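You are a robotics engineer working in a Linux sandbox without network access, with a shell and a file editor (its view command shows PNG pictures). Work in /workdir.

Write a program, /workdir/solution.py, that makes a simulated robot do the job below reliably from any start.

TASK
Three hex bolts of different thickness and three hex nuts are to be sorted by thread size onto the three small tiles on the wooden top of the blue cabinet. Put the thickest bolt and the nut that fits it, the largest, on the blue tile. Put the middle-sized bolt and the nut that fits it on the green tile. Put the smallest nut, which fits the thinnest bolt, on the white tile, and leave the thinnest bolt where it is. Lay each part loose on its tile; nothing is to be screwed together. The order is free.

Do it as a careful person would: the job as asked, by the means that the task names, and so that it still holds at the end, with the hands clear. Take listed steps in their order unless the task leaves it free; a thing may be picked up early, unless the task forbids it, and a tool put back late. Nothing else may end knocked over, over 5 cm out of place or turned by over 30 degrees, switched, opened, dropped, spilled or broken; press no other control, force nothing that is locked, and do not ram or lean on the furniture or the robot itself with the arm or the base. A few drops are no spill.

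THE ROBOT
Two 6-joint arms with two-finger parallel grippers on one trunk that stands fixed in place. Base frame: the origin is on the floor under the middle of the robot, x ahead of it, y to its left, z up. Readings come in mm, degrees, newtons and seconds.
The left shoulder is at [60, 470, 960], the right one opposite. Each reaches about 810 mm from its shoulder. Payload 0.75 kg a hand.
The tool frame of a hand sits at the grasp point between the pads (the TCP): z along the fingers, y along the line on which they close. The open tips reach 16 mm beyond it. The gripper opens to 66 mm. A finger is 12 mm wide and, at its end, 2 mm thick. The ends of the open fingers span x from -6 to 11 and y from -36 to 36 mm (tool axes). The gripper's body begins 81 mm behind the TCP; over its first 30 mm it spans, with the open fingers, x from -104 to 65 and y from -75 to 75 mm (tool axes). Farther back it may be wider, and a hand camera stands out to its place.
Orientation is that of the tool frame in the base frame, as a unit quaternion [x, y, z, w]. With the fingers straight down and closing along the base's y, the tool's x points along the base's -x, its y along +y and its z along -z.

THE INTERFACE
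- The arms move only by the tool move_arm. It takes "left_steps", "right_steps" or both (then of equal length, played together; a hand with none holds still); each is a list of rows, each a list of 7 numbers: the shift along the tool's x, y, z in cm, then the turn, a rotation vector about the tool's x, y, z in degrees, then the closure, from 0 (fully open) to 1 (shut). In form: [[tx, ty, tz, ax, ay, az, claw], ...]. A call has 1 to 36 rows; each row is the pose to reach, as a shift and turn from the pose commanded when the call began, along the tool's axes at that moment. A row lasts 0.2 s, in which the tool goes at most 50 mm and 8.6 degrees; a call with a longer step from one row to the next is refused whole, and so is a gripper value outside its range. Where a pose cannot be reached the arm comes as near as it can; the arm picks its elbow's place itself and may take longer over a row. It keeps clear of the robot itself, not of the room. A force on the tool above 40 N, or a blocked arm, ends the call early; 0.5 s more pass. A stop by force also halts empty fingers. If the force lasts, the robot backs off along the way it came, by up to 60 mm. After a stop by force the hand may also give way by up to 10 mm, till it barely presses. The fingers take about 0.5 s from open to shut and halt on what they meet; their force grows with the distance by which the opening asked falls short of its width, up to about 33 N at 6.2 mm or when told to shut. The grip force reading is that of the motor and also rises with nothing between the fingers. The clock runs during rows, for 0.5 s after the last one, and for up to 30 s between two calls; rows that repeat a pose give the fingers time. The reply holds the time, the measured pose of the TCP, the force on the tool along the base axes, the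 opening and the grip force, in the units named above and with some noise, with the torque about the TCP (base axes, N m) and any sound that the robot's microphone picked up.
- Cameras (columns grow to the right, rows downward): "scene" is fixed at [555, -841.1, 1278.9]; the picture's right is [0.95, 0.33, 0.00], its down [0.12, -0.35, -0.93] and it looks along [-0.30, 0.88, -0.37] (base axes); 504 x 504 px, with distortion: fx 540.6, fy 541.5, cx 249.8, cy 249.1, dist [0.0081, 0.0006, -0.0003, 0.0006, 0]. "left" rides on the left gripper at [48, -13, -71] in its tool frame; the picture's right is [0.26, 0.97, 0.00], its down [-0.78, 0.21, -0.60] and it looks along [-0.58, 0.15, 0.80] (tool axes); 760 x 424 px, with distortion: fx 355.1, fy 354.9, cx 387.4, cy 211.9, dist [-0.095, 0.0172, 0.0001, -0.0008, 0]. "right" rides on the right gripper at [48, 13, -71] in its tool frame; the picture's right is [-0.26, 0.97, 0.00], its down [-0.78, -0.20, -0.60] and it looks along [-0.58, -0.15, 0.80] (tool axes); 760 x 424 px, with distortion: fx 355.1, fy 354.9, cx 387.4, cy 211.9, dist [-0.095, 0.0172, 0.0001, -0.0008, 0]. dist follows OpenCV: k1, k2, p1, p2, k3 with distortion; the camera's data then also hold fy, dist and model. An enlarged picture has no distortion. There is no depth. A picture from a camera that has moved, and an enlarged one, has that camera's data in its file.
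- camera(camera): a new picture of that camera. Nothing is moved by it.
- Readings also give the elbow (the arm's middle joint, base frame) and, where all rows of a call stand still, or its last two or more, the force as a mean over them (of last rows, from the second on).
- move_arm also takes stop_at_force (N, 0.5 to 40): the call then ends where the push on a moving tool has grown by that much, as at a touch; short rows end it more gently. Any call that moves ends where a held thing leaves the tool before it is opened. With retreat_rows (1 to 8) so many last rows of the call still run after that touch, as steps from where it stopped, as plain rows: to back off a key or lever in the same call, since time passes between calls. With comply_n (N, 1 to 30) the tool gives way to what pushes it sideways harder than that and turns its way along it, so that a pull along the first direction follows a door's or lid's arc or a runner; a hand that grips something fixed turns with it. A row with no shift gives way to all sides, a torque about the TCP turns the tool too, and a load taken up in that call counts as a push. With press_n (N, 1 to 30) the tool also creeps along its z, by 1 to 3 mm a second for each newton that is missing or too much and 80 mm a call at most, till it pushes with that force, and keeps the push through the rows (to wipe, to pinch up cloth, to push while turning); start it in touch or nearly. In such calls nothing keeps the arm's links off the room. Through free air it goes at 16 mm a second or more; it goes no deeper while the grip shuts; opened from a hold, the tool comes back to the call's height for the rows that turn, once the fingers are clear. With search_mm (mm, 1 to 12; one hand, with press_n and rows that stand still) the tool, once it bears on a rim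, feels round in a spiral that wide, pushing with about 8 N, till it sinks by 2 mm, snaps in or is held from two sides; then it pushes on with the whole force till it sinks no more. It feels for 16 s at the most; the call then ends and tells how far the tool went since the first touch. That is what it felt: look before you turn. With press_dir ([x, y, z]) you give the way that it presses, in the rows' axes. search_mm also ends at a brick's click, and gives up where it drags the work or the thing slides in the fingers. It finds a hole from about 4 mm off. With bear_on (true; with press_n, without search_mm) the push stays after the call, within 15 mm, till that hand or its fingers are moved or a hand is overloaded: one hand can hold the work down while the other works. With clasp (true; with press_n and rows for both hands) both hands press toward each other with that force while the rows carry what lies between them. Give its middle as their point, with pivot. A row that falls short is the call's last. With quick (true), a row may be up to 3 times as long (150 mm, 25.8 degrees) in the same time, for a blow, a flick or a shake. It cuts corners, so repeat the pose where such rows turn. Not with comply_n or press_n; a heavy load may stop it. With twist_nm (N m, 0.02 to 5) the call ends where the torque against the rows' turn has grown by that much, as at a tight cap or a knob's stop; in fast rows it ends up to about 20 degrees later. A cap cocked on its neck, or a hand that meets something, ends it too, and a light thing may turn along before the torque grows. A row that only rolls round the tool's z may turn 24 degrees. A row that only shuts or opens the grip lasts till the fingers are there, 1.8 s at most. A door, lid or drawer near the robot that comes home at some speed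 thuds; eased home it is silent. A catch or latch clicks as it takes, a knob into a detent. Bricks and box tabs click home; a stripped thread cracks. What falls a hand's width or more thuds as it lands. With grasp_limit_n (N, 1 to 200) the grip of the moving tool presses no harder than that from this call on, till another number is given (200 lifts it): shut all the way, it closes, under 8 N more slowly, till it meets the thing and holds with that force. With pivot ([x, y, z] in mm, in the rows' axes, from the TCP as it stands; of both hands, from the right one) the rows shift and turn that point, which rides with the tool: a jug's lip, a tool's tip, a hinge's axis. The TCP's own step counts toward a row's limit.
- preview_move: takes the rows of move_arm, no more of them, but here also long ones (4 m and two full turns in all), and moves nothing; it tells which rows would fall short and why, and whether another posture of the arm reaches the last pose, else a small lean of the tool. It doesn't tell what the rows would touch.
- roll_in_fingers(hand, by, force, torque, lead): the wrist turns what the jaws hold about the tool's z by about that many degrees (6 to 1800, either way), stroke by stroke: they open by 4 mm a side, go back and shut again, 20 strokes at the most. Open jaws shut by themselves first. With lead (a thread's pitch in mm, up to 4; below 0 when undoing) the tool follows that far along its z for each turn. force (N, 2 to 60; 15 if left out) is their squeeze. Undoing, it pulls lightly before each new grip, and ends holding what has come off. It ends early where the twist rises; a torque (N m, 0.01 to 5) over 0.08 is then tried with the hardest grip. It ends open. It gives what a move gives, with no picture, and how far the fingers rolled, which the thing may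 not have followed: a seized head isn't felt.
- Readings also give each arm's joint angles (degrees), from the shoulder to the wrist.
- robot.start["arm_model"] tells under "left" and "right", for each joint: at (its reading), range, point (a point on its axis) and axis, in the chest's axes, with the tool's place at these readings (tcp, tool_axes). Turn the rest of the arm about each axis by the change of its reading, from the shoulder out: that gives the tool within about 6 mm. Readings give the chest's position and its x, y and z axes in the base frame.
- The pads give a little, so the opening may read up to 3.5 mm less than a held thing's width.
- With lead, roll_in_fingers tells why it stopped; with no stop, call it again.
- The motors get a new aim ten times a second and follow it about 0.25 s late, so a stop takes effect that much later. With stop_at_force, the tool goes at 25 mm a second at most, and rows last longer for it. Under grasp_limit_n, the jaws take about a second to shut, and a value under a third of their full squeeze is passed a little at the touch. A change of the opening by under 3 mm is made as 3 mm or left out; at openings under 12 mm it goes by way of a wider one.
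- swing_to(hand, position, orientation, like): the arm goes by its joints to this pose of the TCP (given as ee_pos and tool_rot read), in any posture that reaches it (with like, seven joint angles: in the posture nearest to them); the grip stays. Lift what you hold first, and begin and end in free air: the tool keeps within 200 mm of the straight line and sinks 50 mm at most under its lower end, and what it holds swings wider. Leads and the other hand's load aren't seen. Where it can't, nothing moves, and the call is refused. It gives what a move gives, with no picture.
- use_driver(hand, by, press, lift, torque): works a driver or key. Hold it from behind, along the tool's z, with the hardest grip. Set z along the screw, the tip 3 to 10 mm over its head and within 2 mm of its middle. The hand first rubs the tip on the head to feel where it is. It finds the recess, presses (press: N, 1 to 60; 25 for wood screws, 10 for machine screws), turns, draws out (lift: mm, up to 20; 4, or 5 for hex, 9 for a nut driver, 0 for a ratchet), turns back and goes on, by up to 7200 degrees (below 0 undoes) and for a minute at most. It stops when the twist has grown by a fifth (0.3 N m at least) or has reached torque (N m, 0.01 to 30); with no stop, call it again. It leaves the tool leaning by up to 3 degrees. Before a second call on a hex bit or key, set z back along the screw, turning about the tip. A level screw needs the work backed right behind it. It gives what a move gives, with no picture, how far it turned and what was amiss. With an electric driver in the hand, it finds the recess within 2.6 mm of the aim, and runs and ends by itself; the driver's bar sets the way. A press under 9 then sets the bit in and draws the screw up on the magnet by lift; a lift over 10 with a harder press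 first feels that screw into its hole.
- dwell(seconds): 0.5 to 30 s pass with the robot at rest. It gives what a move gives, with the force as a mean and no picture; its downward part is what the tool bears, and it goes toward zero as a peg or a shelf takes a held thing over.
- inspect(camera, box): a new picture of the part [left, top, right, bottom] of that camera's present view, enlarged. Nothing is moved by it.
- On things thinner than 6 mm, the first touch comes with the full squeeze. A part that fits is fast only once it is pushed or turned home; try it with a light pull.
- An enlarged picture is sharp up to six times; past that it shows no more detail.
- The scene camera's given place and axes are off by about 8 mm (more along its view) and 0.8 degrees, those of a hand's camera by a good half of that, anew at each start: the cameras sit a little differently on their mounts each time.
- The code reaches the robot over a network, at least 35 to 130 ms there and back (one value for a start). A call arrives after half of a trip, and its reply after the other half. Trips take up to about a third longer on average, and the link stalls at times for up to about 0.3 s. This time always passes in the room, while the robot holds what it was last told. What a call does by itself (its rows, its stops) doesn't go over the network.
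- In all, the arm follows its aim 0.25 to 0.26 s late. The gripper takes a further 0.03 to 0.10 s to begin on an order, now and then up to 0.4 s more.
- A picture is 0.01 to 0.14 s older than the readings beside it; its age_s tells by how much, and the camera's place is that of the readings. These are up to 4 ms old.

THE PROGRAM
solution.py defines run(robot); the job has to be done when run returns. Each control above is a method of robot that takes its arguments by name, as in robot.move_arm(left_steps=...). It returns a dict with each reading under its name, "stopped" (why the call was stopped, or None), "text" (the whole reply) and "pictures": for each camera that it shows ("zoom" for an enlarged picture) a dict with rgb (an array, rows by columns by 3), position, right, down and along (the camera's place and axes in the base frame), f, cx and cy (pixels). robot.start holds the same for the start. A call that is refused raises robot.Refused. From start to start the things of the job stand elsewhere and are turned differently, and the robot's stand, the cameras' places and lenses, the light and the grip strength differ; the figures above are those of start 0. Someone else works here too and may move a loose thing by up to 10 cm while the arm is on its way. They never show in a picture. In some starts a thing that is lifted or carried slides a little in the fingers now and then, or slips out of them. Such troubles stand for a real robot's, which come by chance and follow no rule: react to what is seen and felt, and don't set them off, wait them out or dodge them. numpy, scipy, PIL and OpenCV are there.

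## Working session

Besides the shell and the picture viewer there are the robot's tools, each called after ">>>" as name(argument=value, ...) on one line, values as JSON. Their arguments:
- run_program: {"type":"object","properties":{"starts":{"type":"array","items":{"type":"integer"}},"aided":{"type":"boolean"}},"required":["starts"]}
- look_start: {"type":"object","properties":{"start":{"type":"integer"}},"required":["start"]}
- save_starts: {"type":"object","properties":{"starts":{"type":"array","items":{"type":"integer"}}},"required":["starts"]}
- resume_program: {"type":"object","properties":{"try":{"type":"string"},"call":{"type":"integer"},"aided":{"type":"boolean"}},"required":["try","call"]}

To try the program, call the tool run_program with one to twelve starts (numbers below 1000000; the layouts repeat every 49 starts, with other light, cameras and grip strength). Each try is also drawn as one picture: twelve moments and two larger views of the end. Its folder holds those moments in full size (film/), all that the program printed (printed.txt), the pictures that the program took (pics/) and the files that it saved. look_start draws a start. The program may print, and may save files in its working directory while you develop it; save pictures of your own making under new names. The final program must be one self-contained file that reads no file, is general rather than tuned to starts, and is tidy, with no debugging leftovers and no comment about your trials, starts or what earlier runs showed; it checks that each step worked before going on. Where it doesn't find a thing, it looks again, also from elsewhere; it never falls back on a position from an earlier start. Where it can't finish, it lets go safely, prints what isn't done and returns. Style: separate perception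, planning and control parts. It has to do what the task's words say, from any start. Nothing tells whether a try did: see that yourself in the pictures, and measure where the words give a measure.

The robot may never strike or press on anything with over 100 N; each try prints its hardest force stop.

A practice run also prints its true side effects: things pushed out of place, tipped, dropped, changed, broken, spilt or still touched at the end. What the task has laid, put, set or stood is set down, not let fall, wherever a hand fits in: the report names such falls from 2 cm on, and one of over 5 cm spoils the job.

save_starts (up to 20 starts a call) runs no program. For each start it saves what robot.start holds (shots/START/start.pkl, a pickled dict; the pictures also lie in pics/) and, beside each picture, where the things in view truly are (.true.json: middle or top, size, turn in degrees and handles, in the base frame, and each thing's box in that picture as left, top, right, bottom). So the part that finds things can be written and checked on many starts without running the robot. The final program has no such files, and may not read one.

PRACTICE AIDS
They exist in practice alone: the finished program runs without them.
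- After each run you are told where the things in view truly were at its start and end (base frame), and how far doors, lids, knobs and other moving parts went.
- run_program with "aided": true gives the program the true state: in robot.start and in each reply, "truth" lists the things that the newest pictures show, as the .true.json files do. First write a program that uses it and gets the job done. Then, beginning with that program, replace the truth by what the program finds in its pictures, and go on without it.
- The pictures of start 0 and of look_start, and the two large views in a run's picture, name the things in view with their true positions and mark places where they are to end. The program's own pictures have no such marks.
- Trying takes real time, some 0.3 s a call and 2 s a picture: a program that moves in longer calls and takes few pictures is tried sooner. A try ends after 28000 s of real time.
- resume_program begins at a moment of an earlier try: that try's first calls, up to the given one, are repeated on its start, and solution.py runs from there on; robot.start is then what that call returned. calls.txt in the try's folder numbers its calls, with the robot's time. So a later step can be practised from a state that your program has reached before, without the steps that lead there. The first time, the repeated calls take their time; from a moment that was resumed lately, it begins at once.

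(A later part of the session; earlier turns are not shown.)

>>> run_program(starts=[255,352,403,454,504,554,604,654])

```text
start 255: the program ran to its end; ended at 430 s after 234 calls; force stops 0; side effects: none; picture: runs/013_start255/film.png
truly, at the start (base frame, mm): size ten hex bolt middle [283.0, 122.0, 896.0], turned 178.0 degrees; wall tile middle [482.0, 127.0, 892.0], turned 6.0 degrees; size ten hex nut middle [373.0, 42.0, 892.0], turned 43.0 degrees; size eight hex bolt middle [267.0, -106.0, 894.0], turned -129.0 degrees; wall tile middle [449.0, -266.0, 892.0], turned -37.0 degrees; size eight hex nut middle [283.0, -172.0, 891.0], turned 115.0 degrees; size six hex nut middle [343.0, -85.0, 891.0], turned 57.0 degrees; wall tile middle [462.0, -85.0, 892.0], turned -22.0 degrees; size six hex bolt middle [476.0, -90.0, 901.0], turned -112.0 degrees; tiling case right catch middle [389.0, 319.0, 986.0], turned to 0.0 degrees (shut 0.0, open 100.0); top blue drawer middle [448.0, -77.0, 741.0], slid to 0.0 (shut 0.0, open 425.0); spray bottle middle [700.0, 157.0, 1023.0], turned -90.0 degrees; spray bottle trigger middle [700.0, 193.0, 1113.0], turned to -0.0 degrees (shut 0.0, open 20.0)
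truly, at the end (base frame, mm): size ten hex bolt middle [460.0, 124.0, 904.0], turned -176.0 degrees; wall tile middle [482.0, 127.0, 892.0], turned 6.0 degrees; size ten hex nut middle [525.0, 130.0, 900.0], turned 69.0 degrees; size eight hex bolt middle [459.0, -271.0, 902.0], turned 164.0 degrees; wall tile middle [449.0, -266.0, 892.0], turned -37.0 degrees; size eight hex nut middle [412.0, -237.0, 899.0], turned 140.0 degrees; size six hex nut middle [431.0, -73.0, 899.0], turned 79.0 degrees; wall tile middle [462.0, -85.0, 892.0], turned -22.0 degrees; tiling case right catch middle [389.0, 319.0, 986.0], turned to 0.0 degrees (shut 0.0, open 100.0); tiling case lid middle [528.0, 462.0, 1007.0], turned to -0.0 degrees (shut 0.0, open 100.0); tiling case middle [506.0, 455.0, 933.0], turned -86.0 degrees
truly, parts that move: tiling case right catch turns from 0 (shut) to 100 (open) degrees: 0 at the start, 0 to 0 on the way, 0 at the end; top blue drawer slides from 0 (shut) to 425 (open) mm: 0 at the start, 0 to 0 on the way, 0 at the end; spray bottle trigger turns from 0 (shut) to 20 (open) degrees: -0 at the start, -0 to -0 on the way, -0 at the end; tiling case lid turns from 0 (shut) to 100 (open) degrees: -0 at the start, -0 to -0 on the way, -0 at the end; middle blue drawer slides from 0 (shut) to 425 (open) mm: 0 at the start, 0 to 0 on the way, 0 at the end

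start 352: the program ran to its end; ended at 371 s after 204 calls; force stops 0; side effects: none; picture: runs/013_start352/film.png
truly, at the start (base frame, mm): size ten hex bolt middle [365.0, 8.0, 896.0], turned -139.0 degrees; wall tile middle [498.0, 94.0, 892.0], turned 113.0 degrees; size ten hex nut middle [313.0, -45.0, 892.0], turned -133.0 degrees; size eight hex bolt middle [286.0, -141.0, 894.0], turned 8.0 degrees; wall tile middle [476.0, -216.0, 892.0], turned 106.0 degrees; size eight hex nut middle [317.0, -204.0, 891.0], turned 157.0 degrees; size six hex nut middle [335.0, -125.0, 891.0], turned -140.0 degrees; wall tile middle [460.0, -67.0, 892.0], turned 0.0 degrees; size six hex bolt middle [475.0, -67.0, 901.0], turned -90.0 degrees; tiling case right catch middle [389.0, 295.0, 986.0], turned to 0.0 degrees (shut 0.0, open 100.0); top blue drawer middle [448.0, -27.0, 741.0], slid to 0.0 (shut 0.0, open 425.0); spray bottle middle [700.0, 133.0, 1023.0], turned -90.0 degrees
truly, at the end (base frame, mm): size ten hex bolt middle [489.0, 114.0, 904.0], turned -57.0 degrees; wall tile middle [498.0, 94.0, 892.0], turned 113.0 degrees; size ten hex nut middle [520.0, 48.0, 900.0], turned -149.0 degrees; size eight hex bolt middle [480.0, -237.0, 902.0], turned 85.0 degrees; wall tile middle [476.0, -216.0, 892.0], turned 106.0 degrees; size eight hex nut middle [460.0, -172.0, 899.0], turned 108.0 degrees; size six hex nut middle [425.0, -67.0, 899.0], turned -165.0 degrees; wall tile middle [460.0, -67.0, 892.0], turned 0.0 degrees; tiling case right catch middle [389.0, 295.0, 986.0], turned to 0.0 degrees (shut 0.0, open 100.0); tiling case lid middle [528.0, 438.0, 1007.0], turned to -0.0 degrees (shut 0.0, open 100.0);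 tiling case middle [506.0, 431.0, 933.0], turned -86.0 degrees
truly, parts that move: tiling case right catch turns from 0 (shut) to 100 (open) degrees: 0 at the start, 0 to 0 on the way, 0 at the end; top blue drawer slides from 0 (shut) to 425 (open) mm: 0 at the start, 0 to 0 on the way, 0 at the end; tiling case lid turns from 0 (shut) to 100 (open) degrees: -0 at the start, -0 to -0 on the way, -0 at the end

start 403: the program ran to its end; ended at 396 s after 195 calls; force stops 0; side effects: none; picture: runs/013_start403/film.png
truly, at the start (base frame, mm): size ten hex bolt middle [341.0, 273.0, 896.0], turned 93.0 degrees; wall tile middle [491.0, 294.0, 892.0], turned 14.0 degrees; size ten hex nut middle [391.0, 184.0, 892.0], turned 50.0 degrees; size eight hex bolt middle [313.0, 13.0, 894.0], turned -169.0 degrees; wall tile middle [508.0, -114.0, 892.0], turned 55.0 degrees; size eight hex nut middle [331.0, -33.0, 891.0], turned 177.0 degrees; size six hex nut middle [308.0, 48.0, 891.0], turned -100.0 degrees; wall tile middle [502.0, 50.0, 892.0], turned 169.0 degrees; tiling case right catch middle [389.0, 459.0, 986.0], turned to 0.0 degrees (shut 0.0, open 100.0); size six hex bolt middle [487.0, 52.0, 901.0], turned 79.0 degrees; top blue drawer middle [448.0, -27.0, 741.0], slid to 0.0 (shut 0.0, open 425.0); spray bottle middle [700.0, 296.0, 1023.0], turned -90.0 degrees; tiling case lid middle [528.0, 602.0, 1007.0], turned to -0.0 degrees (shut 0.0, open 100.0); tiling case middle [506.0, 595.0, 933.0], turned -86.0 degrees
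truly, at the end (base frame, mm): size ten hex bolt middle [477.0, 291.0, 904.0], turned -170.0 degrees; wall tile middle [491.0, 294.0, 892.0], turned 14.0 degrees; size ten hex nut middle [534.0, 298.0, 900.0], turned 12.0 degrees; size eight hex bolt middle [501.0, -129.0, 902.0], turned -129.0 degrees; wall tile middle [508.0, -114.0, 892.0], turned 55.0 degrees; size eight hex nut middle [528.0, -70.0, 899.0], turned 130.0 degrees; size six hex nut middle [458.0, 56.0, 899.0], turned -59.0 degrees; wall tile middle [502.0, 50.0, 892.0], turned 169.0 degrees; tiling case right catch middle [389.0, 459.0, 986.0], turned to 0.0 degrees (shut 0.0, open 100.0); tiling case lid middle [528.0, 602.0, 1007.0], turned to -0.0 degrees (shut 0.0, open 100.0); tiling case middle [506.0, 595.0, 933.0], turned -86.0 degrees
truly, parts that move: tiling case right catch turns from 0 (shut) to 100 (open) degrees: 0 at the start, 0 to 0 on the way, 0 at the end; top blue drawer slides from 0 (shut) to 425 (open) mm: 0 at the start, 0 to 0 on the way, 0 at the end; tiling case lid turns from 0 (shut) to 100 (open) degrees: -0 at the start, -0 to -0 on the way, -0 at the end

start 454: the program ran to its end; ended at 382 s after 210 calls; force stops 0; side effects: none; picture: runs/013_start454/film.png
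truly, at the start (base frame, mm): size ten hex bolt middle [392.0, 255.0, 896.0], turned -166.0 degrees; wall tile middle [556.0, 255.0, 892.0], turned -171.0 degrees; size ten hex nut middle [384.0, 204.0, 892.0], turned 3.0 degrees; size eight hex bolt middle [329.0, 1.0, 894.0], turned -4.0 degrees; wall tile middle [495.0, -52.0, 892.0], turned -74.0 degrees; size eight hex nut middle [294.0, -92.0, 891.0], turned -107.0 degrees; size six hex nut middle [377.0, 27.0, 891.0], turned -110.0 degrees; wall tile middle [471.0, 114.0, 892.0], turned 158.0 degrees; size six hex bolt middle [457.0, 119.0, 901.0], turned 68.0 degrees; tiling case right catch middle [389.0, 462.0, 986.0], turned to 0.0 degrees (shut 0.0, open 100.0); top blue drawer middle [448.0, -77.0, 741.0], slid to 0.0 (shut 0.0, open 425.0); spray bottle trigger middle [700.0, 337.0, 1113.0], turned to -0.0 degrees (shut 0.0, open 20.0)
truly, at the end (base frame, mm): size ten hex bolt middle [527.0, 251.0, 904.0], turned -179.0 degrees; wall tile middle [556.0, 255.0, 892.0], turned -171.0 degrees; size ten hex nut middle [585.0, 258.0, 900.0], turned -9.0 degrees; size eight hex bolt middle [502.0, -85.0, 902.0], turned 74.0 degrees; wall tile middle [495.0, -52.0, 892.0], turned -74.0 degrees; size eight hex nut middle [475.0, -31.0, 899.0], turned -87.0 degrees; size six hex nut middle [498.0, 101.0, 899.0], turned -74.0 degrees; wall tile middle [471.0, 114.0, 892.0], turned 158.0 degrees; tiling case right catch middle [389.0, 462.0, 986.0], turned to 0.0 degrees (shut 0.0, open 100.0); size six hex bolt middle [457.0, 119.0, 901.0], turned 68.0 degrees
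truly, parts that move: tiling case right catch turns from 0 (shut) to 100 (open) degrees: 0 at the start, 0 to 0 on the way, 0 at the end; top blue drawer slides from 0 (shut) to 425 (open) mm: 0 at the start, 0 to 0 on the way, 0 at the end; spray bottle trigger turns from 0 (shut) to 20 (open) degrees: -0 at the start, -0 to -0 on the way, -0 at the end; tiling case lid turns from 0 (shut) to 100 (open) degrees: -0 at the start, -0 to -0 on the way, -0 at the end; middle blue drawer slides from 0 (shut) to 425 (open) mm: 0 at the start, 0 to 0 on the way, 0 at the end

start 504: the program ran to its end; ended at 373 s after 213 calls; force stops 0; side effects: none; picture: runs/013_start504/film.png
truly, at the start (base frame, mm): size ten hex bolt middle [339.0, 137.0, 896.0], turned -55.0 degrees; wall tile middle [547.0, 143.0, 892.0], turned -44.0 degrees; size ten hex nut middle [319.0, 15.0, 892.0], turned -104.0 degrees; size eight hex bolt middle [389.0, -87.0, 894.0], turned -101.0 degrees; wall tile middle [493.0, -207.0, 892.0], turned 5.0 degrees; size eight hex nut middle [351.0, -122.0, 891.0], turned 178.0 degrees; size six hex nut middle [398.0, -45.0, 891.0], turned 42.0 degrees; wall tile middle [499.0, -52.0, 892.0], turned 60.0 degrees; size six hex bolt middle [506.0, -39.0, 901.0], turned -30.0 degrees; tiling case right catch middle [392.0, 362.0, 986.0], turned to 0.0 degrees (shut 0.0, open 100.0); top blue drawer middle [498.0, -77.0, 741.0], slid to 0.0 (shut 0.0, open 425.0)
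truly, at the end (base frame, mm): size ten hex bolt middle [528.0, 161.0, 904.0], turned -34.0 degrees; wall tile middle [547.0, 143.0, 892.0], turned -44.0 degrees; size ten hex nut middle [569.0, 124.0, 900.0], turned -62.0 degrees; size eight hex bolt middle [494.0, -206.0, 902.0], turned -160.0 degrees; wall tile middle [493.0, -207.0, 892.0], turned 5.0 degrees; size eight hex nut middle [449.0, -219.0, 899.0], turned 172.0 degrees; size six hex nut middle [480.0, -79.0, 899.0], turned 17.0 degrees; wall tile middle [499.0, -52.0, 892.0], turned 60.0 degrees; tiling case right catch middle [392.0, 362.0, 986.0], turned to 0.0 degrees (shut 0.0, open 100.0); tiling case lid middle [531.0, 505.0, 1007.0], turned to -0.0 degrees (shut 0.0, open 100.0); tiling case middle [509.0, 498.0, 933.0], turned -86.0 degrees
truly, parts that move: tiling case right catch turns from 0 (shut) to 100 (open) degrees: 0 at the start, 0 to 0 on the way, 0 at the end; top blue drawer slides from 0 (shut) to 425 (open) mm: 0 at the start, 0 to 0 on the way, 0 at the end; tiling case lid turns from 0 (shut) to 100 (open) degrees: -0 at the start, -0 to -0 on the way, -0 at the end; middle blue drawer slides from 0 (shut) to 425 (open) mm: 0 at the start, 0 to 0 on the way, 0 at the end

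start 554: the program ran to its end; ended at 448 s after 234 calls; force stops 0; side effects: none; picture: runs/013_start554/film.png
truly, at the start (base frame, mm): size ten hex bolt middle [307.0, 97.0, 896.0], turned -154.0 degrees; wall tile middle [494.0, 126.0, 892.0], turned 94.0 degrees; size ten hex nut middle [330.0, -17.0, 892.0], turned 19.0 degrees; size eight hex bolt middle [406.0, -101.0, 894.0], turned -54.0 degrees; wall tile middle [579.0, -206.0, 892.0], turned 63.0 degrees; size eight hex nut middle [406.0, -260.0, 891.0], turned 29.0 degrees; size six hex nut middle [339.0, -52.0, 891.0], turned 144.0 degrees; wall tile middle [521.0, -45.0, 892.0], turned -18.0 degrees; size six hex bolt middle [535.0, -49.0, 901.0], turned -108.0 degrees; tiling case right catch middle [439.0, 348.0, 986.0], turned to 0.0 degrees (shut 0.0, open 100.0); top blue drawer middle [498.0, -27.0, 741.0], slid to 0.0 (shut 0.0, open 425.0)
truly, at the end (base frame, mm): size ten hex bolt middle [487.0, 169.0, 904.0], turned -5.0 degrees; wall tile middle [494.0, 126.0, 892.0], turned 94.0 degrees; size ten hex nut middle [492.0, 129.0, 900.0], turned 51.0 degrees; size eight hex bolt middle [573.0, -223.0, 902.0], turned -138.0 degrees; wall tile middle [579.0, -206.0, 892.0], turned 63.0 degrees; size eight hex nut middle [596.0, -168.0, 899.0], turned 76.0 degrees; size six hex nut middle [479.0, -39.0, 899.0], turned 137.0 degrees; wall tile middle [521.0, -45.0, 892.0], turned -18.0 degrees; tiling case right catch middle [439.0, 348.0, 986.0], turned to 0.0 degrees (shut 0.0, open 100.0); tiling case lid middle [578.0, 491.0, 1007.0], turned to -0.0 degrees (shut 0.0, open 100.0); tiling case middle [556.0, 484.0, 933.0], turned -86.0 degrees
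truly, parts that move: tiling case right catch turns from 0 (shut) to 100 (open) degrees: 0 at the start, 0 to 0 on the way, 0 at the end; top blue drawer slides from 0 (shut) to 425 (open) mm: 0 at the start, 0 to 0 on the way, 0 at the end; tiling case lid turns from 0 (shut) to 100 (open) degrees: -0 at the start, -0 to -0 on the way, -0 at the end; middle blue drawer slides from 0 (shut) to 425 (open) mm: 0 at the start, 0 to 0 on the way, 0 at the end
M10 bolt: it lies well off its charted place; looking again.

start 604: the program ran to its end; ended at 441 s after 283 calls; force stops 0; side effects: none; picture: runs/013_start604/film.png
truly, at the start (base frame, mm): size ten hex bolt middle [284.0, 354.0, 896.0], turned -94.0 degrees; wall tile middle [497.0, 378.0, 892.0], turned 6.0 degrees; size ten hex nut middle [400.0, 274.0, 892.0], turned 160.0 degrees; size eight hex bolt middle [293.0, 159.0, 894.0], turned 98.0 degrees; wall tile middle [480.0, 16.0, 892.0], turned 114.0 degrees; size eight hex nut middle [318.0, -3.0, 891.0], turned 75.0 degrees; size six hex nut middle [296.0, 213.0, 891.0], turned 31.0 degrees; wall tile middle [517.0, 196.0, 892.0], turned 76.0 degrees; tiling case right catch middle [389.0, 567.0, 986.0], turned to 0.0 degrees (shut 0.0, open 100.0); tiling case lid middle [528.0, 710.0, 1007.0], turned to -0.0 degrees (shut 0.0, open 100.0); tiling case middle [506.0, 703.0, 933.0], turned -86.0 degrees; size six hex bolt middle [520.0, 211.0, 901.0], turned -14.0 degrees; spray bottle middle [700.0, 406.0, 1023.0], turned -90.0 degrees; tiling case left catch middle [371.0, 822.0, 986.0], turned to 0.0 degrees (shut 0.0, open 100.0)
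truly, at the end (base frame, mm): size ten hex bolt middle [493.0, 379.0, 904.0], turned 5.0 degrees; wall tile middle [497.0, 380.0, 892.0], turned 6.0 degrees; size ten hex nut middle [536.0, 384.0, 900.0], turned -155.0 degrees; size eight hex bolt middle [471.0, 35.0, 902.0], turned 136.0 degrees; wall tile middle [480.0, 16.0, 892.0], turned 114.0 degrees; size eight hex nut middle [487.0, -27.0, 899.0], turned 46.0 degrees; size six hex nut middle [509.0, 164.0, 899.0], turned 59.0 degrees; wall tile middle [517.0, 196.0, 892.0], turned 76.0 degrees; tiling case right catch middle [389.0, 567.0, 986.0], turned to 0.0 degrees (shut 0.0, open 100.0); tiling case lid middle [528.0, 710.0, 1007.0], turned to -0.0 degrees (shut 0.0, open 100.0); tiling case middle [506.0, 703.0, 933.0], turned -86.0 degrees
truly, parts that move: tiling case right catch turns from 0 (shut) to 100 (open) degrees: 0 at the start, 0 to 0 on the way, 0 at the end; tiling case lid turns from 0 (shut) to 100 (open) degrees: -0 at the start, -0 to -0 on the way, -0 at the end; tiling case left catch turns from 0 (shut) to 100 (open) degrees: 0 at the start, 0 to 0 on the way, 0 at the end; top blue drawer slides from 0 (shut) to 425 (open) mm: 0 at the start, 0 to 0 on the way, 0 at the end; middle blue drawer slides from 0 (shut) to 425 (open) mm: 0 at the start, 0 to 0 on the way, 0 at the end

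start 654: the program ran to its end; ended at 507 s after 292 calls; force stops 0; side effects: none; picture: runs/013_start654/film.png
truly, at the start (base frame, mm): size ten hex bolt middle [274.0, 107.0, 896.0], turned -36.0 degrees; wall tile middle [476.0, 81.0, 892.0], turned -35.0 degrees; size ten hex nut middle [263.0, 28.0, 892.0], turned -39.0 degrees; size eight hex bolt middle [394.0, -154.0, 894.0], turned -91.0 degrees; wall tile middle [500.0, -246.0, 892.0], turned 10.0 degrees; size eight hex nut middle [283.0, -231.0, 891.0], turned -116.0 degrees; size six hex nut middle [274.0, -31.0, 891.0], turned -121.0 degrees; wall tile middle [411.0, -74.0, 892.0], turned -7.0 degrees; tiling case right catch middle [389.0, 295.0, 986.0], turned to 0.0 degrees (shut 0.0, open 100.0); size six hex bolt middle [426.0, -75.0, 901.0], turned -97.0 degrees; top blue drawer middle [448.0, -27.0, 741.0], slid to 0.0 (shut 0.0, open 425.0); spray bottle middle [700.0, 132.0, 1023.0], turned -90.0 degrees; tiling case lid middle [528.0, 438.0, 1007.0], turned to -0.0 degrees (shut 0.0, open 100.0)
truly, at the end (base frame, mm): size ten hex bolt middle [456.0, 95.0, 904.0], turned -46.0 degrees; wall tile middle [476.0, 81.0, 892.0], turned -35.0 degrees; size ten hex nut middle [501.0, 64.0, 900.0], turned -13.0 degrees; size eight hex bolt middle [514.0, -248.0, 902.0], turned -166.0 degrees; wall tile middle [501.0, -249.0, 892.0], turned 10.0 degrees; size eight hex nut middle [457.0, -246.0, 899.0], turned -134.0 degrees; size six hex nut middle [369.0, -70.0, 899.0], turned -141.0 degrees; wall tile middle [411.0, -74.0, 892.0], turned -7.0 degrees; tiling case lid middle [528.0, 438.0, 1007.0], turned to -0.0 degrees (shut 0.0, open 100.0); tiling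 case right catch middle [389.0, 295.0, 986.0], turned to 0.0 degrees (shut 0.0, open 100.0); tiling case middle [506.0, 431.0, 933.0], turned -86.0 degrees
truly, parts that move: tiling case right catch turns from 0 (shut) to 100 (open) degrees: 0 at the start, 0 to 0 on the way, 0 at the end; top blue drawer slides from 0 (shut) to 425 (open) mm: 0 at the start, 0 to 0 on the way, 0 at the end; tiling case lid turns from 0 (shut) to 100 (open) degrees: -0 at the start, -0 to -0 on the way, -0 at the end; middle blue drawer slides from 0 (shut) to 425 (open) mm: 0 at the start, 0 to 0 on the way, 0 at the end
```

```bash
cd /workdir; ls runs/013_start654; cat dev/wrap.py | head -120; grep -v "^mv" runs/013_start654/trace.txt | cut -c1-220 | head -150
```

```text
calls.txt
film
film.png
pics
printed.txt
rec.pkl
solution.py
trace.txt


# ---------------------------------------------------------------- dev logging
import pickle as _pk, time as _tm, traceback as _tb
np.set_printoptions(suppress=True,precision=1,linewidth=200,floatmode='fixed')
_T=[];_R=[];_S={'t':0,'n':0,'truth':{}}
def _log(*a): _T.append(f"{_S['n']:3d} {_S['t']:6.1f} "+' '.join(str(x) for x in a))
def _nm(m): return m.name[0][0]+str(m.name[1])+'*'*(not m.usual)
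def _pv(v): return dict(png=cv2.imencode('.png',v.rgb)[1],lens=v.lens,pose=v.pose.copy(),free=np.packbits(v.free))
def _pp(p): return (MODELS.index(p.model),p.pose,p.score)
class _Rec:
    def __init__(s,robot): s.r=robot; s.start=robot.start; s.Refused=robot.Refused; s.see(s.start)
    def see(s,o):
        _S['t']=o.get('t',_S['t'])
        for t in o.get('truth',[]):
            if 'hex' in t['name']:
                old=_S['truth'].get(t['name'])
                if old and np.linalg.norm(np.subtract(old['centre'],t['centre']))>2.5: _log('   TRUTH',t['name'],old['centre'],'->',t['centre'],t.get('yaw'))
                _S['truth'][t['name']]=t
    def __getattr__(s,n):
        f=getattr(s.r,n)
        def g(**k):
            try: o=f(**k)
            except s.Refused as e: _log('REFUSED',n,e); raise
            _S['n']+=1; s.see(o)
            if o.get('stopped'): _log('STOPPED',o['stopped'],'|',o['text'][:300].replace('\n',' / '))
            elif n=='move_arm':
                ex=[l for l in o['text'].split('\n') if l and not l.startswith(('t:','left','right','chest','truth'))]
                if ex and ex!=_S.get('ex'): _log('   text',' / '.join(ex)[:300])
                _S['ex']=ex
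            return o
        return g
def _wrap(owner,name,after,before=None):
    f=owner[name] if isinstance(owner,dict) else getattr(owner,name)
    def g(*a,**k):
        if before: before(*a,**k)
        r=f(*a,**k); after(r,*a,**k); return r
    if isinstance(owner,dict): owner[name]=g
    else: setattr(owner,name,g)
_G=globals()
def _a(r,v,e,reach,rise):
    _log('sight',len(_R),_nm(e.model),'->',_nm(r.model),f'{r.score:.2f}','d',r.place-e.place,'yaw %.0f'%wrapped(r.heading-e.heading,e.model.symmetry),'tilt',np.degrees(r.pose[:2,2]))
    _R.append(dict(kind='part',view=_pv(v),exp=_pp(e),models=[MODELS.index(e.model)],reach=reach,rise=rise,res=[_pp(r)]))
_wrap(_G,'sight_part',_a)
def _a(r,v,e):
    _log('tile',len(_R),e.colour,None if r is None else (r.place-e.place,round(wrapped(heading(r.pose[:,0])-heading(e.pose[:,0])))))
    _R.append(dict(kind='tile',view=_pv(v),colour=e.colour,exp=e.pose,tiles={} if r is None else {r.colour:r.pose}))
_wrap(_G,'sight_tile',_a)
_wrap(_G,'sight_fingers',lambda r,v,o:_log('fingers %.2f'%r[1],r[0][:3,3]))
def _b(c,*a): _S['k']=len(c.sightings)
def _a(r,c,v,t,*more):
    _log('  zoom',len(_R),t.round(),[[(_nm(p.model),round(float(p.score),2)) for p in f[:2]] for f in c.sightings[_S['k']:]])
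    _R.append(dict(kind='zoom',view=_pv(v),target=t,centre=c.centre,tiles={k:t.pose for k,t in c.tiles.items()},res=[_pp(f[0]) for f in c.sightings[_S['k']:]]))
_wrap(Chart,'add_things',_a,_b)
def _a(r,c,v):
    _log('full',len(_R),'level %.0f'%c.level,{k:t.place[:2].round() for k,t in c.tiles.items()})
    _R.append(dict(kind='full',view=_pv(v),centre=c.centre,tiles={k:t.pose for k,t in c.tiles.items()},truth=dict(_S['truth'])))
_wrap(Chart,'add_tiles',_a)
_wrap(Sorter,'survey',lambda c,s:_log('CHART',' '.join(f'{_nm(p.model)}:{p.score:.2f}{p.place.round().astype(int)}' for p in sorted(c.parts.values(),key=lambda p:p.model.name)),'missing',c.missing()))
def _st(s): return f'{s.place.round()} facing {wrapped(s.facing):.0f} lean {s.lean} roll {s.roll} open {s.opening:.0f} cost {s.cost:.1f}'
_wrap(_G,'plan_transfer',lambda t,*a:_log('PLAN',_nm(t.part.model),t.side,'| pick',_st(t.pick),'| drop',_st(t.drop),t.tile and t.tile.colour,'total %.1f'%t.cost))
_wrap(Arm,'move',lambda r,a,*g,**k:_log('      mv',a.side[0],g[-1][:3,3],'err',a.tip[:3,3]-g[-1][:3,3],'F',a.force,'w',a.opening))
_wrap(Arm,'grip',lambda r,a,o:_log('grip',round(o,1),'w',a.opening,'tip',a.tip[:3,3],'F',a.force))
_wrap(Arm,'touch_down',lambda r,a,g,**k:_log('touch',a.tip[:3,3]-g[:3,3],'F',a.force,'fric %.1f'%a.friction,'origin',a.origin,'tilt',a.tilt[:2]))
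def print(*a,_p=print):
    _log('PRINT',*a); _p(*a)
    if 'Giving' in a[0]: _log(_tb.format_exc())
_run=run
def run(robot):
    t0=_tm.process_time()
    try: _run(_Rec(robot))
    except BaseException: _log(_tb.format_exc()); raise
    finally:
        _log('END cpu %.0f'%(_tm.process_time()-t0))
        open('trace.txt','w').write('\n'.join(_T)+'\n'); _pk.dump(_R,open('rec.pkl','wb'))
  0    0.0 fingers 1.00 [2.9 4.8 4.4]
  0    0.0 fingers 0.76 [ 6.6 -0.4 -5.0]
  1    2.1       mv r [ 420.1 -319.7 1064.3] err [0.9 0.4 2.4] F [ -9.9  -3.7 -10.1] w 65.9
  2    4.9       mv r [ 241.9 -575.0 1094.8] err [ 1.0 -2.0  0.5] F [10.4 -4.9  7.2] w 65.9
  4    7.3       mv l [ 279.6   76.7 1064.3] err [-0.4  0.1  9.2] F [ -8.6  15.4 -10.4] w 65.9
  5   11.1       mv l [ 241.9  575.0 1094.8] err [-1.2  2.0  1.1] F [-7.2 -4.4 -6.6] w 65.9
 10   11.9 full 0 level 875 {'green': array([ 501.0, -241.0]), 'white': array([407.0, -72.0]), 'blue': array([469.0,  84.0])}
 11   11.9   zoom 1 [ 285.0 -232.0  879.0] [[('n8', 0.76), ('n8*', 0.37)]]
 12   11.9   zoom 2 [260.0  27.0 879.0] [[('n10', 0.83), ('b10*', 0.34)]]
 13   11.9   zoom 3 [272.0 105.0 879.0] [[('b10', 0.75), ('b8', 0.6)]]
 14   11.9   zoom 4 [ 395.0 -155.0  879.0] [[('b8', 0.89), ('b6', 0.66)]]
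 15   11.9   zoom 5 [ 579.0 -324.0  879.0] []
 16   11.9   zoom 6 [ 452.0 -338.0  879.0] []
 17   11.9   zoom 7 [271.0 -33.0 879.0] [[('n6', 0.82), ('n8', 0.37)]]
 18   11.9   zoom 8 [ 673.0 -322.0  879.0] []
 19   11.9   zoom 9 [ 797.0 -321.0  879.0] []
 20   11.9   zoom 10 [809.0 354.0 879.0] []
 21   11.9   zoom 11 [756.0  87.0 879.0] []
 22   11.9   zoom 12 [ 243.0 -319.0  879.0] []
 23   11.9   zoom 13 [233.0 155.0 879.0] []
 24   11.9   zoom 14 [ 241.0 -244.0  879.0] []
 25   11.9   zoom 15 [ 242.0 -279.0  879.0] []
 26   11.9   zoom 16 [228.0 370.0 879.0] []
 27   11.9   zoom 17 [238.0 -73.0 879.0] []
 28   11.9   zoom 18 [ 504.0 -256.0  887.0] []
 29   11.9   zoom 19 [ 456.0 -266.0  887.0] []
 30   11.9   zoom 20 [406.0 -87.0 887.0] [[('b6', 0.65), ('b8', 0.37)]]
 30   11.9 CHART b6:0.65[424 -75 883] b8:0.89[ 394 -155  875] b10:0.75[268 106 875] n6:0.82[271 -32 875] n8:0.76[ 285 -232  875] n10:0.83[259  27 875] missing []
 30   11.9 PLAN b10 left | pick [268.0 106.0 875.0] facing -35 lean 10 roll 0 open 30 cost 0.3 | drop [451.0  97.0 883.0] facing -44 lean 10 roll 0 open 24 cost 0.0 blue total 0.5
 31   69.2       mv l [223.5 137.3 962.9] err [-1.0  0.2  1.0] F [ 0.6 -0.1  6.2] w 65.9
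 32   69.2 sight 21 b10 -> b10 0.54 d [15.9 -3.5 15.6] yaw 0 tilt [-2.5  1.0]
 33   72.5       mv l [255.5 114.9 914.0] err [ 0.7 -2.7  3.8] F [-6.5 11.2 -0.2] w 42.0
 34   72.5 sight 22 b10 -> b10 0.77 d [-1.9 -1.5  0.3] yaw -0 tilt [-0.4  0.2]
 35   75.1       mv l [269.3 105.3 892.3] err [-0.4 -1.9  2.6] F [-3.8  4.8  3.3] w 30.0
 36   75.1 sight 23 b10 -> b10 0.77 d [-0.9 -0.9  0.2] yaw -0 tilt [-0.1  0.3]
 37   77.0       mv l [269.3 105.3 881.3] err [ 0.2  0.5 -0.6] F [-0.2 -1.6  6.6] w 30.0
 38   78.2       mv l [269.3 105.3 879.3] err [ 0.2 -0.4 -0.8] F [-0.7 -0.8  6.1] w 30.0
 39   79.3       mv l [269.3 105.3 877.3] err [ 0.9 -0.7  0.2] F [-0.9 -0.6  8.0] w 30.0
 40   80.5       mv l [269.3 105.3 875.3] err [ 0.9 -0.9  2.2] F [ 3.1 -5.0 15.0] w 30.2
 41   81.5 touch [ 0.9 -0.8  1.3] F [-3.5  9.7 -4.0] fric 6.6 origin [ -1.9   0.5 -12.0] tilt [1.1 2.3]
 42   81.5 sight 24 b10 -> b10 0.70 d [ 0.1 -0.3  0.1] yaw 0 tilt [-0.4 -0.3]
 43   83.6 grip 0 w 8.6 tip [270.1 104.4 877.8] F [0.0 0.4 0.1]
 44   85.2       mv l [270.1 104.4 913.5] err [-0.7  1.6 -2.0] F [ 0.3 -1.5 -9.4] w 8.6
 45   88.4       mv l [451.7  96.0 911.3] err [-0.1  3.1 -4.0] F [-8.1  7.1  1.1] w 8.6
 46   88.4 tile 25 blue (array([-0.8, -1.3,  0.0]), 2)
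 47   89.9       mv l [450.5  94.0 894.3] err [2.3 1.3 0.1] F [ 2.0 -1.1  5.6] w 8.6
 48   91.1       mv l [450.5  94.0 892.3] err [ 0.5  0.1 -1.6] F [11.2 -9.6 -1.6] w 8.6
 49   92.3       mv l [450.5  94.0 890.3] err [-0.3  0.9 -2.5] F [ 15.3 -13.7  -1.6] w 8.6
 50   93.4       mv l [450.5  94.0 888.3] err [-0.7  0.6 -0.3] F [-0.6  1.8 -2.3] w 8.6
 51   94.6       mv l [450.5  94.0 886.3] err [ 0.9 -1.5  1.8] F [-8.0  7.0  1.7] w 8.6
 52   95.8       mv l [450.5  94.0 884.3] err [ 0.3 -0.5  0.7] F [ 1.0 -1.2  5.8] w 8.6
 53   97.1       mv l [450.5  94.0 882.3] err [ 0.1 -0.7  2.4] F [ 7.5 -8.6 11.5] w 8.6
 54   98.1 touch [ 0.2 -1.2  1.3] F [-8.9  8.2 -5.3] fric 6.6 origin [ -1.4   1.3 -12.0] tilt [1.0 2.4]
 55   99.6 grip 24 w 23.7 tip [450.8  92.4 886.1] F [-8.8  8.8 -4.5]
 56  101.2       mv l [450.8  92.4 911.1] err [ 0.3 -0.7 -0.7] F [ 1.1 -0.2 -8.4] w 23.7
 57  105.8       mv l [ 240.5  576.3 1082.8] err [ 2.3  0.1 -3.1] F [ 1.0 -0.2 -6.2] w 23.7
 59  106.6 full 26 level 875 {'green': array([ 501.0, -241.0]), 'white': array([407.0, -72.0]), 'blue': array([469.0,  84.0])}
 60  106.6   zoom 27 [454.0  98.0 887.0] [[('b10', 0.68), ('b8', 0.38)]]
 61  106.6   zoom 28 [ 285.0 -232.0  879.0] [[('n8', 0.76), ('n8*', 0.38)]]
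 62  106.6   zoom 29 [260.0  27.0 879.0] [[('n10', 0.83), ('b10*', 0.34)]]
 63  106.6   zoom 30 [ 395.0 -155.0  879.0] [[('b8', 0.89), ('b6', 0.66)]]
 64  106.6   zoom 31 [ 491.0 -327.0  879.0] []
 65  106.6   zoom 32 [ 580.0 -324.0  879.0] []
 66  106.6   zoom 33 [271.0 -33.0 879.0] [[('n6', 0.82), ('n8', 0.36)]]
 67  106.6   zoom 34 [ 797.0 -321.0  879.0] []
 68  106.6   zoom 35 [ 673.0 -322.0  879.0] []
 69  106.6   zoom 36 [ 419.0 -332.0  879.0] []
 70  106.6   zoom 37 [809.0 355.0 879.0] []
 71  106.6   zoom 38 [756.0  87.0 879.0] []
 72  106.6   zoom 39 [681.0 187.0 879.0] []
 73  106.6   zoom 40 [ 243.0 -319.0  879.0] []
 74  106.6   zoom 41 [228.0 363.0 879.0] []
 75  106.6   zoom 42 [ 242.0 -262.0  879.0] []
 76  106.6   zoom 43 [233.0 138.0 879.0] []
 77  106.6   zoom 44 [234.0 100.0 879.0] []
 78  106.6   zoom 45 [238.0 -73.0 879.0] []
 79  106.6   zoom 46 [ 240.0 -207.0  879.0] []
 80  106.6   zoom 47 [ 504.0 -256.0  887.0] []
 81  106.6   zoom 48 [ 456.0 -266.0  887.0] []
 82  106.6   zoom 49 [406.0 -87.0 887.0] [[('b6', 0.64), ('b8', 0.37)]]
 82  106.6 CHART b6:0.64[424 -75 883] b8:0.89[ 394 -155  875] b10:0.68[450  98 883] n6:0.82[271 -32 875] n8:0.76[ 285 -232  875] n10:0.83[259  27 875] missing []
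 82  106.6 PLAN n10 left | pick [259.0  27.0 875.0] facing -68 lean 10 roll 0 open 36 cost 0.5 | drop [497.0  66.0 883.0] facing -43 lean 20 roll 0 open 30 cost 0.7 blue total 2.0
 83  161.9       mv l [238.2  77.7 962.9] err [-1.6  0.2  1.7] F [ 0.6 -0.6  6.0] w 65.9
 84  161.9 sight 50 n10 -> n10 0.77 d [-3.1  1.3  0.4] yaw 1 tilt [-0.5 -1.0]
 85  164.4       mv l [252.5  41.3 914.0] err [ 0.4 -1.8  0.7] F [-5.1 13.7 -1.2] w 48.1
 86  164.4 sight 51 n10 -> n10 0.81 d [-1.1 -1.0  1.2] yaw -1 tilt [1.2 0.0]
 87  166.5       mv l [259.2  25.9 892.3] err [ 1.2 -0.8  1.7] F [-7.4 14.4 -1.4] w 35.9
 88  166.5 sight 52 n10 -> n10 0.78 d [-0.4 -0.5 -0.2] yaw 0 tilt [0.8 0.0]
 89  168.2       mv l [259.2  25.9 881.3] err [ 0.2 -0.6  2.6] F [ 0.6 -2.1  6.2] w 35.9
 90  169.4       mv l [259.2  25.9 879.3] err [-0.2 -0.3  0.5] F [ 0.4 -1.1  5.8] w 35.9
 91  170.6       mv l [259.2  25.9 877.3] err [ 0.3 -0.1  0.6] F [-0.8 -0.6  5.6] w 35.9
 92  171.8       mv l [259.2  25.9 875.3] err [ 0.4 -0.4  0.7] F [ 1.3 -1.4  8.0] w 35.9
 93  172.9       mv l [259.2  25.9 873.3] err [ 0.4 -0.7  2.8] F [ 3.9 -5.9 15.4] w 35.9
 94  173.9 touch [ 0.5 -0.6 -0.2] F [-1.0  0.2  0.3] fric 6.6 origin [  0.8   3.5 -14.2] tilt [0.6 1.8]
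 95  173.9 sight 53 n10 -> n10 0.83 d [-0.3  0.1 -0.0] yaw -0 tilt [ 0.5 -0.1]
 96  175.8 grip 0 w 17.4 tip [260.3  25.1 876.2] F [-0.2 -0.3 -0.1]
 97  177.6       mv l [260.3  25.1 913.5] err [-0.7  2.4 -2.5] F [ 0.2 -0.9 -8.7] w 17.4
 98  181.4       mv l [498.0  64.5 912.2] err [ 0.8  3.3 -7.0] F [-10.7   9.3   0.6] w 17.4
 99  181.4 tile 54 blue (array([-0.8, -1.2,  0.0]), 0)
100  182.9       mv l [497.2  63.3 895.2] err [ 1.3  0.3 -0.6] F [ 3.1 -1.7  6.0] w 17.4
101  184.1       mv l [497.2  63.3 893.2] err [ 1.9 -0.5  2.0] F [ 13.1 -11.2   1.9] w 17.4
102  185.3       mv l [497.2  63.3 891.2] err [ 1.6 -0.5  0.8] F [ 17.0 -15.3   0.3] w 17.4
103  186.5       mv l [497.2  63.3 889.2] err [-0.2  0.7 -0.6] F [ 13.2 -12.3   1.9] w 17.4
104  187.6       mv l [497.2  63.3 887.2] err [ 2.1 -1.5  2.5] F [-4.5  3.9  2.2] w 17.4
105  188.8       mv l [497.2  63.3 885.2] err [-0.5  0.9 -0.4] F [ 0.4 -0.3  4.5] w 17.4
106  190.0       mv l [497.2  63.3 883.2] err [ 0.4 -0.5  1.6] F [-2.2  2.0  5.8] w 17.4
107  191.2       mv l [497.2  63.3 881.2] err [ 0.8 -0.9  3.6] F [-1.6  1.8  7.1] w 17.4
108  192.3       mv l [497.2  63.3 879.2] err [ 1.3 -1.5  5.8] F [ 2.9 -1.9  9.6] w 17.4
109  193.3 touch [ 1.9 -1.2  0.7] F [-8.6  9.0 -4.6] fric 6.6 origin [  0.3   3.5 -14.2] tilt [0.6 1.6]
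110  194.7 grip 30.0 w 30.4 tip [499.6  61.8 886.8] F [-8.7  8.3 -4.8]
111  196.3       mv l [499.6  61.8 911.8] err [-0.0  0.6  1.3] F [ 1.7 -0.9 -8.6] w 30.4
112  201.1       mv l [ 242.2  578.5 1080.6] err [-0.6 -1.4  2.4] F [ 5.5  1.7 -1.1] w 30.4
114  201.9 full 55 level 875 {'green': array([ 501.0, -241.0]), 'white': array([408.0, -72.0]), 'blue': array([469.0,  84.0])}
115  201.9   zoom 56 [454.0  98.0 887.0] [[('b10', 0.7), ('b8', 0.43)], [('n10', 0.83), ('n10*', 0.39)]]
116  201.9   zoom 57 [ 285.0 -232.0  879.0] [[('n8', 0.76), ('n8*', 0.38)]]
117  201.9   zoom 58 [ 395.0 -155.0  879.0] [[('b8', 0.89), ('b6', 0.66)]]
118  201.9   zoom 59 [ 491.0 -327.0  879.0] []
119  201.9   zoom 60 [ 580.0 -324.0  879.0] []
120  201.9   zoom 61 [271.0 -32.0 879.0] [[('n6', 0.82), ('n8', 0.4)]]
121  201.9   zoom 62 [ 673.0 -322.0  879.0] []
122  201.9   zoom 63 [ 419.0 -331.0  879.0] []
123  201.9   zoom 64 [ 797.0 -321.0  879.0] []
124  201.9   zoom 65 [809.0 354.0 879.0] []
125  201.9   zoom 66 [756.0  87.0 879.0] []
126  201.9   zoom 67 [681.0 187.0 879.0] []
127  201.9   zoom 68 [ 242.0 -289.0  879.0] []
128  201.9   zoom 69 [233.0 138.0 879.0] []
129  201.9   zoom 70 [ 241.0 -243.0  879.0] []
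130  201.9   zoom 71 [228.0 337.0 879.0] []
131  201.9   zoom 72 [236.0  15.0 879.0] []
132  201.9   zoom 73 [237.0 -72.0 879.0] []
133  201.9   zoom 74 [234.0 100.0 879.0] []
134  201.9   zoom 75 [ 504.0 -256.0  887.0] []
135  201.9   zoom 76 [ 456.0 -266.0  887.0] []
136  201.9   zoom 77 [407.0 -87.0 887.0] [[('b6', 0.61), ('b8', 0.35)]]
136  201.9 CHART b6:0.61[424 -75 883] b8:0.89[ 394 -155  875] b10:0.70[450  98 883] n6:0.82[271 -32 875] n8:0.76[ 285 -232  875] n10:0.83[496  68 883] missing []
136  201.9 PLAN b8 right | pick [ 394.0 -155.0  875.0] facing 90 lean 0 roll 0 open 28 cost 0.3 | drop [ 512.0 -239.0  883.0] facing 12 lean 0 roll 0 open 22 cost 0.3 green total 0.6
137  250.8       mv r [ 343.8 -228.6 1080.6] err [0.9 2.0 1.6] F [-11.2 -10.0 -12.0] w 65.9
138  250.8 fingers 0.99 [ 6.6 -0.4 -5.1]
139  254.8       mv r [ 394.1 -194.6  970.5] err [ 1.4 -2.0 -0.6] F [5.3 5.3 6.4] w 65.9
140  254.8 sight 78 b8 -> b8 0.69 d [ 2.5 -3.0 -5.0] yaw -4 tilt [0.5 0.1]
141  258.0       mv r [ 393.2 -164.6  915.5] err [-1.1 -0.2  0.2] F [3.5 1.9 7.0] w 39.9
142  258.0 sight 79 b8 -> b8 0.76 d [-0.4  0.9  2.8] yaw 1 tilt [0.8 1.0]
143  260.5       mv r [ 393.8 -154.6  891.5] err [-0.7 -0.3 -2.5] F [-12.5 -12.6  -1.0] w 27.9
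144  260.5 sight 80 b8 -> b8 0.83 d [-0.4  0.7  0.3] yaw -0 tilt [0.3 0.4]
145  262.2       mv r [ 393.8 -154.6  880.5] err [0.1 0.8 0.8] F [-8.5 -8.7  1.6] w 27.9
146  263.4       mv r [ 393.8 -154.6  878.5] err [-0.4  0.6 -0.6] F [1.0 0.1 4.8] w 27.9
147  264.6       mv r [ 393.8 -154.6  876.5] err [-0.5 -0.0 -0.3] F [14.5 13.9  1.2] w 27.9
148  265.8       mv r [ 393.8 -154.6  874.5] err [-0.3  0.0  1.9] F [10.6 10.1 12.7] w 28.1
149  266.7 touch [-0.6  0.0  0.9] F [5.7 3.8 2.1] fric 7.2 origin [ -6.1   1.1 -12.5] tilt [ 0.9 -1.0]
```

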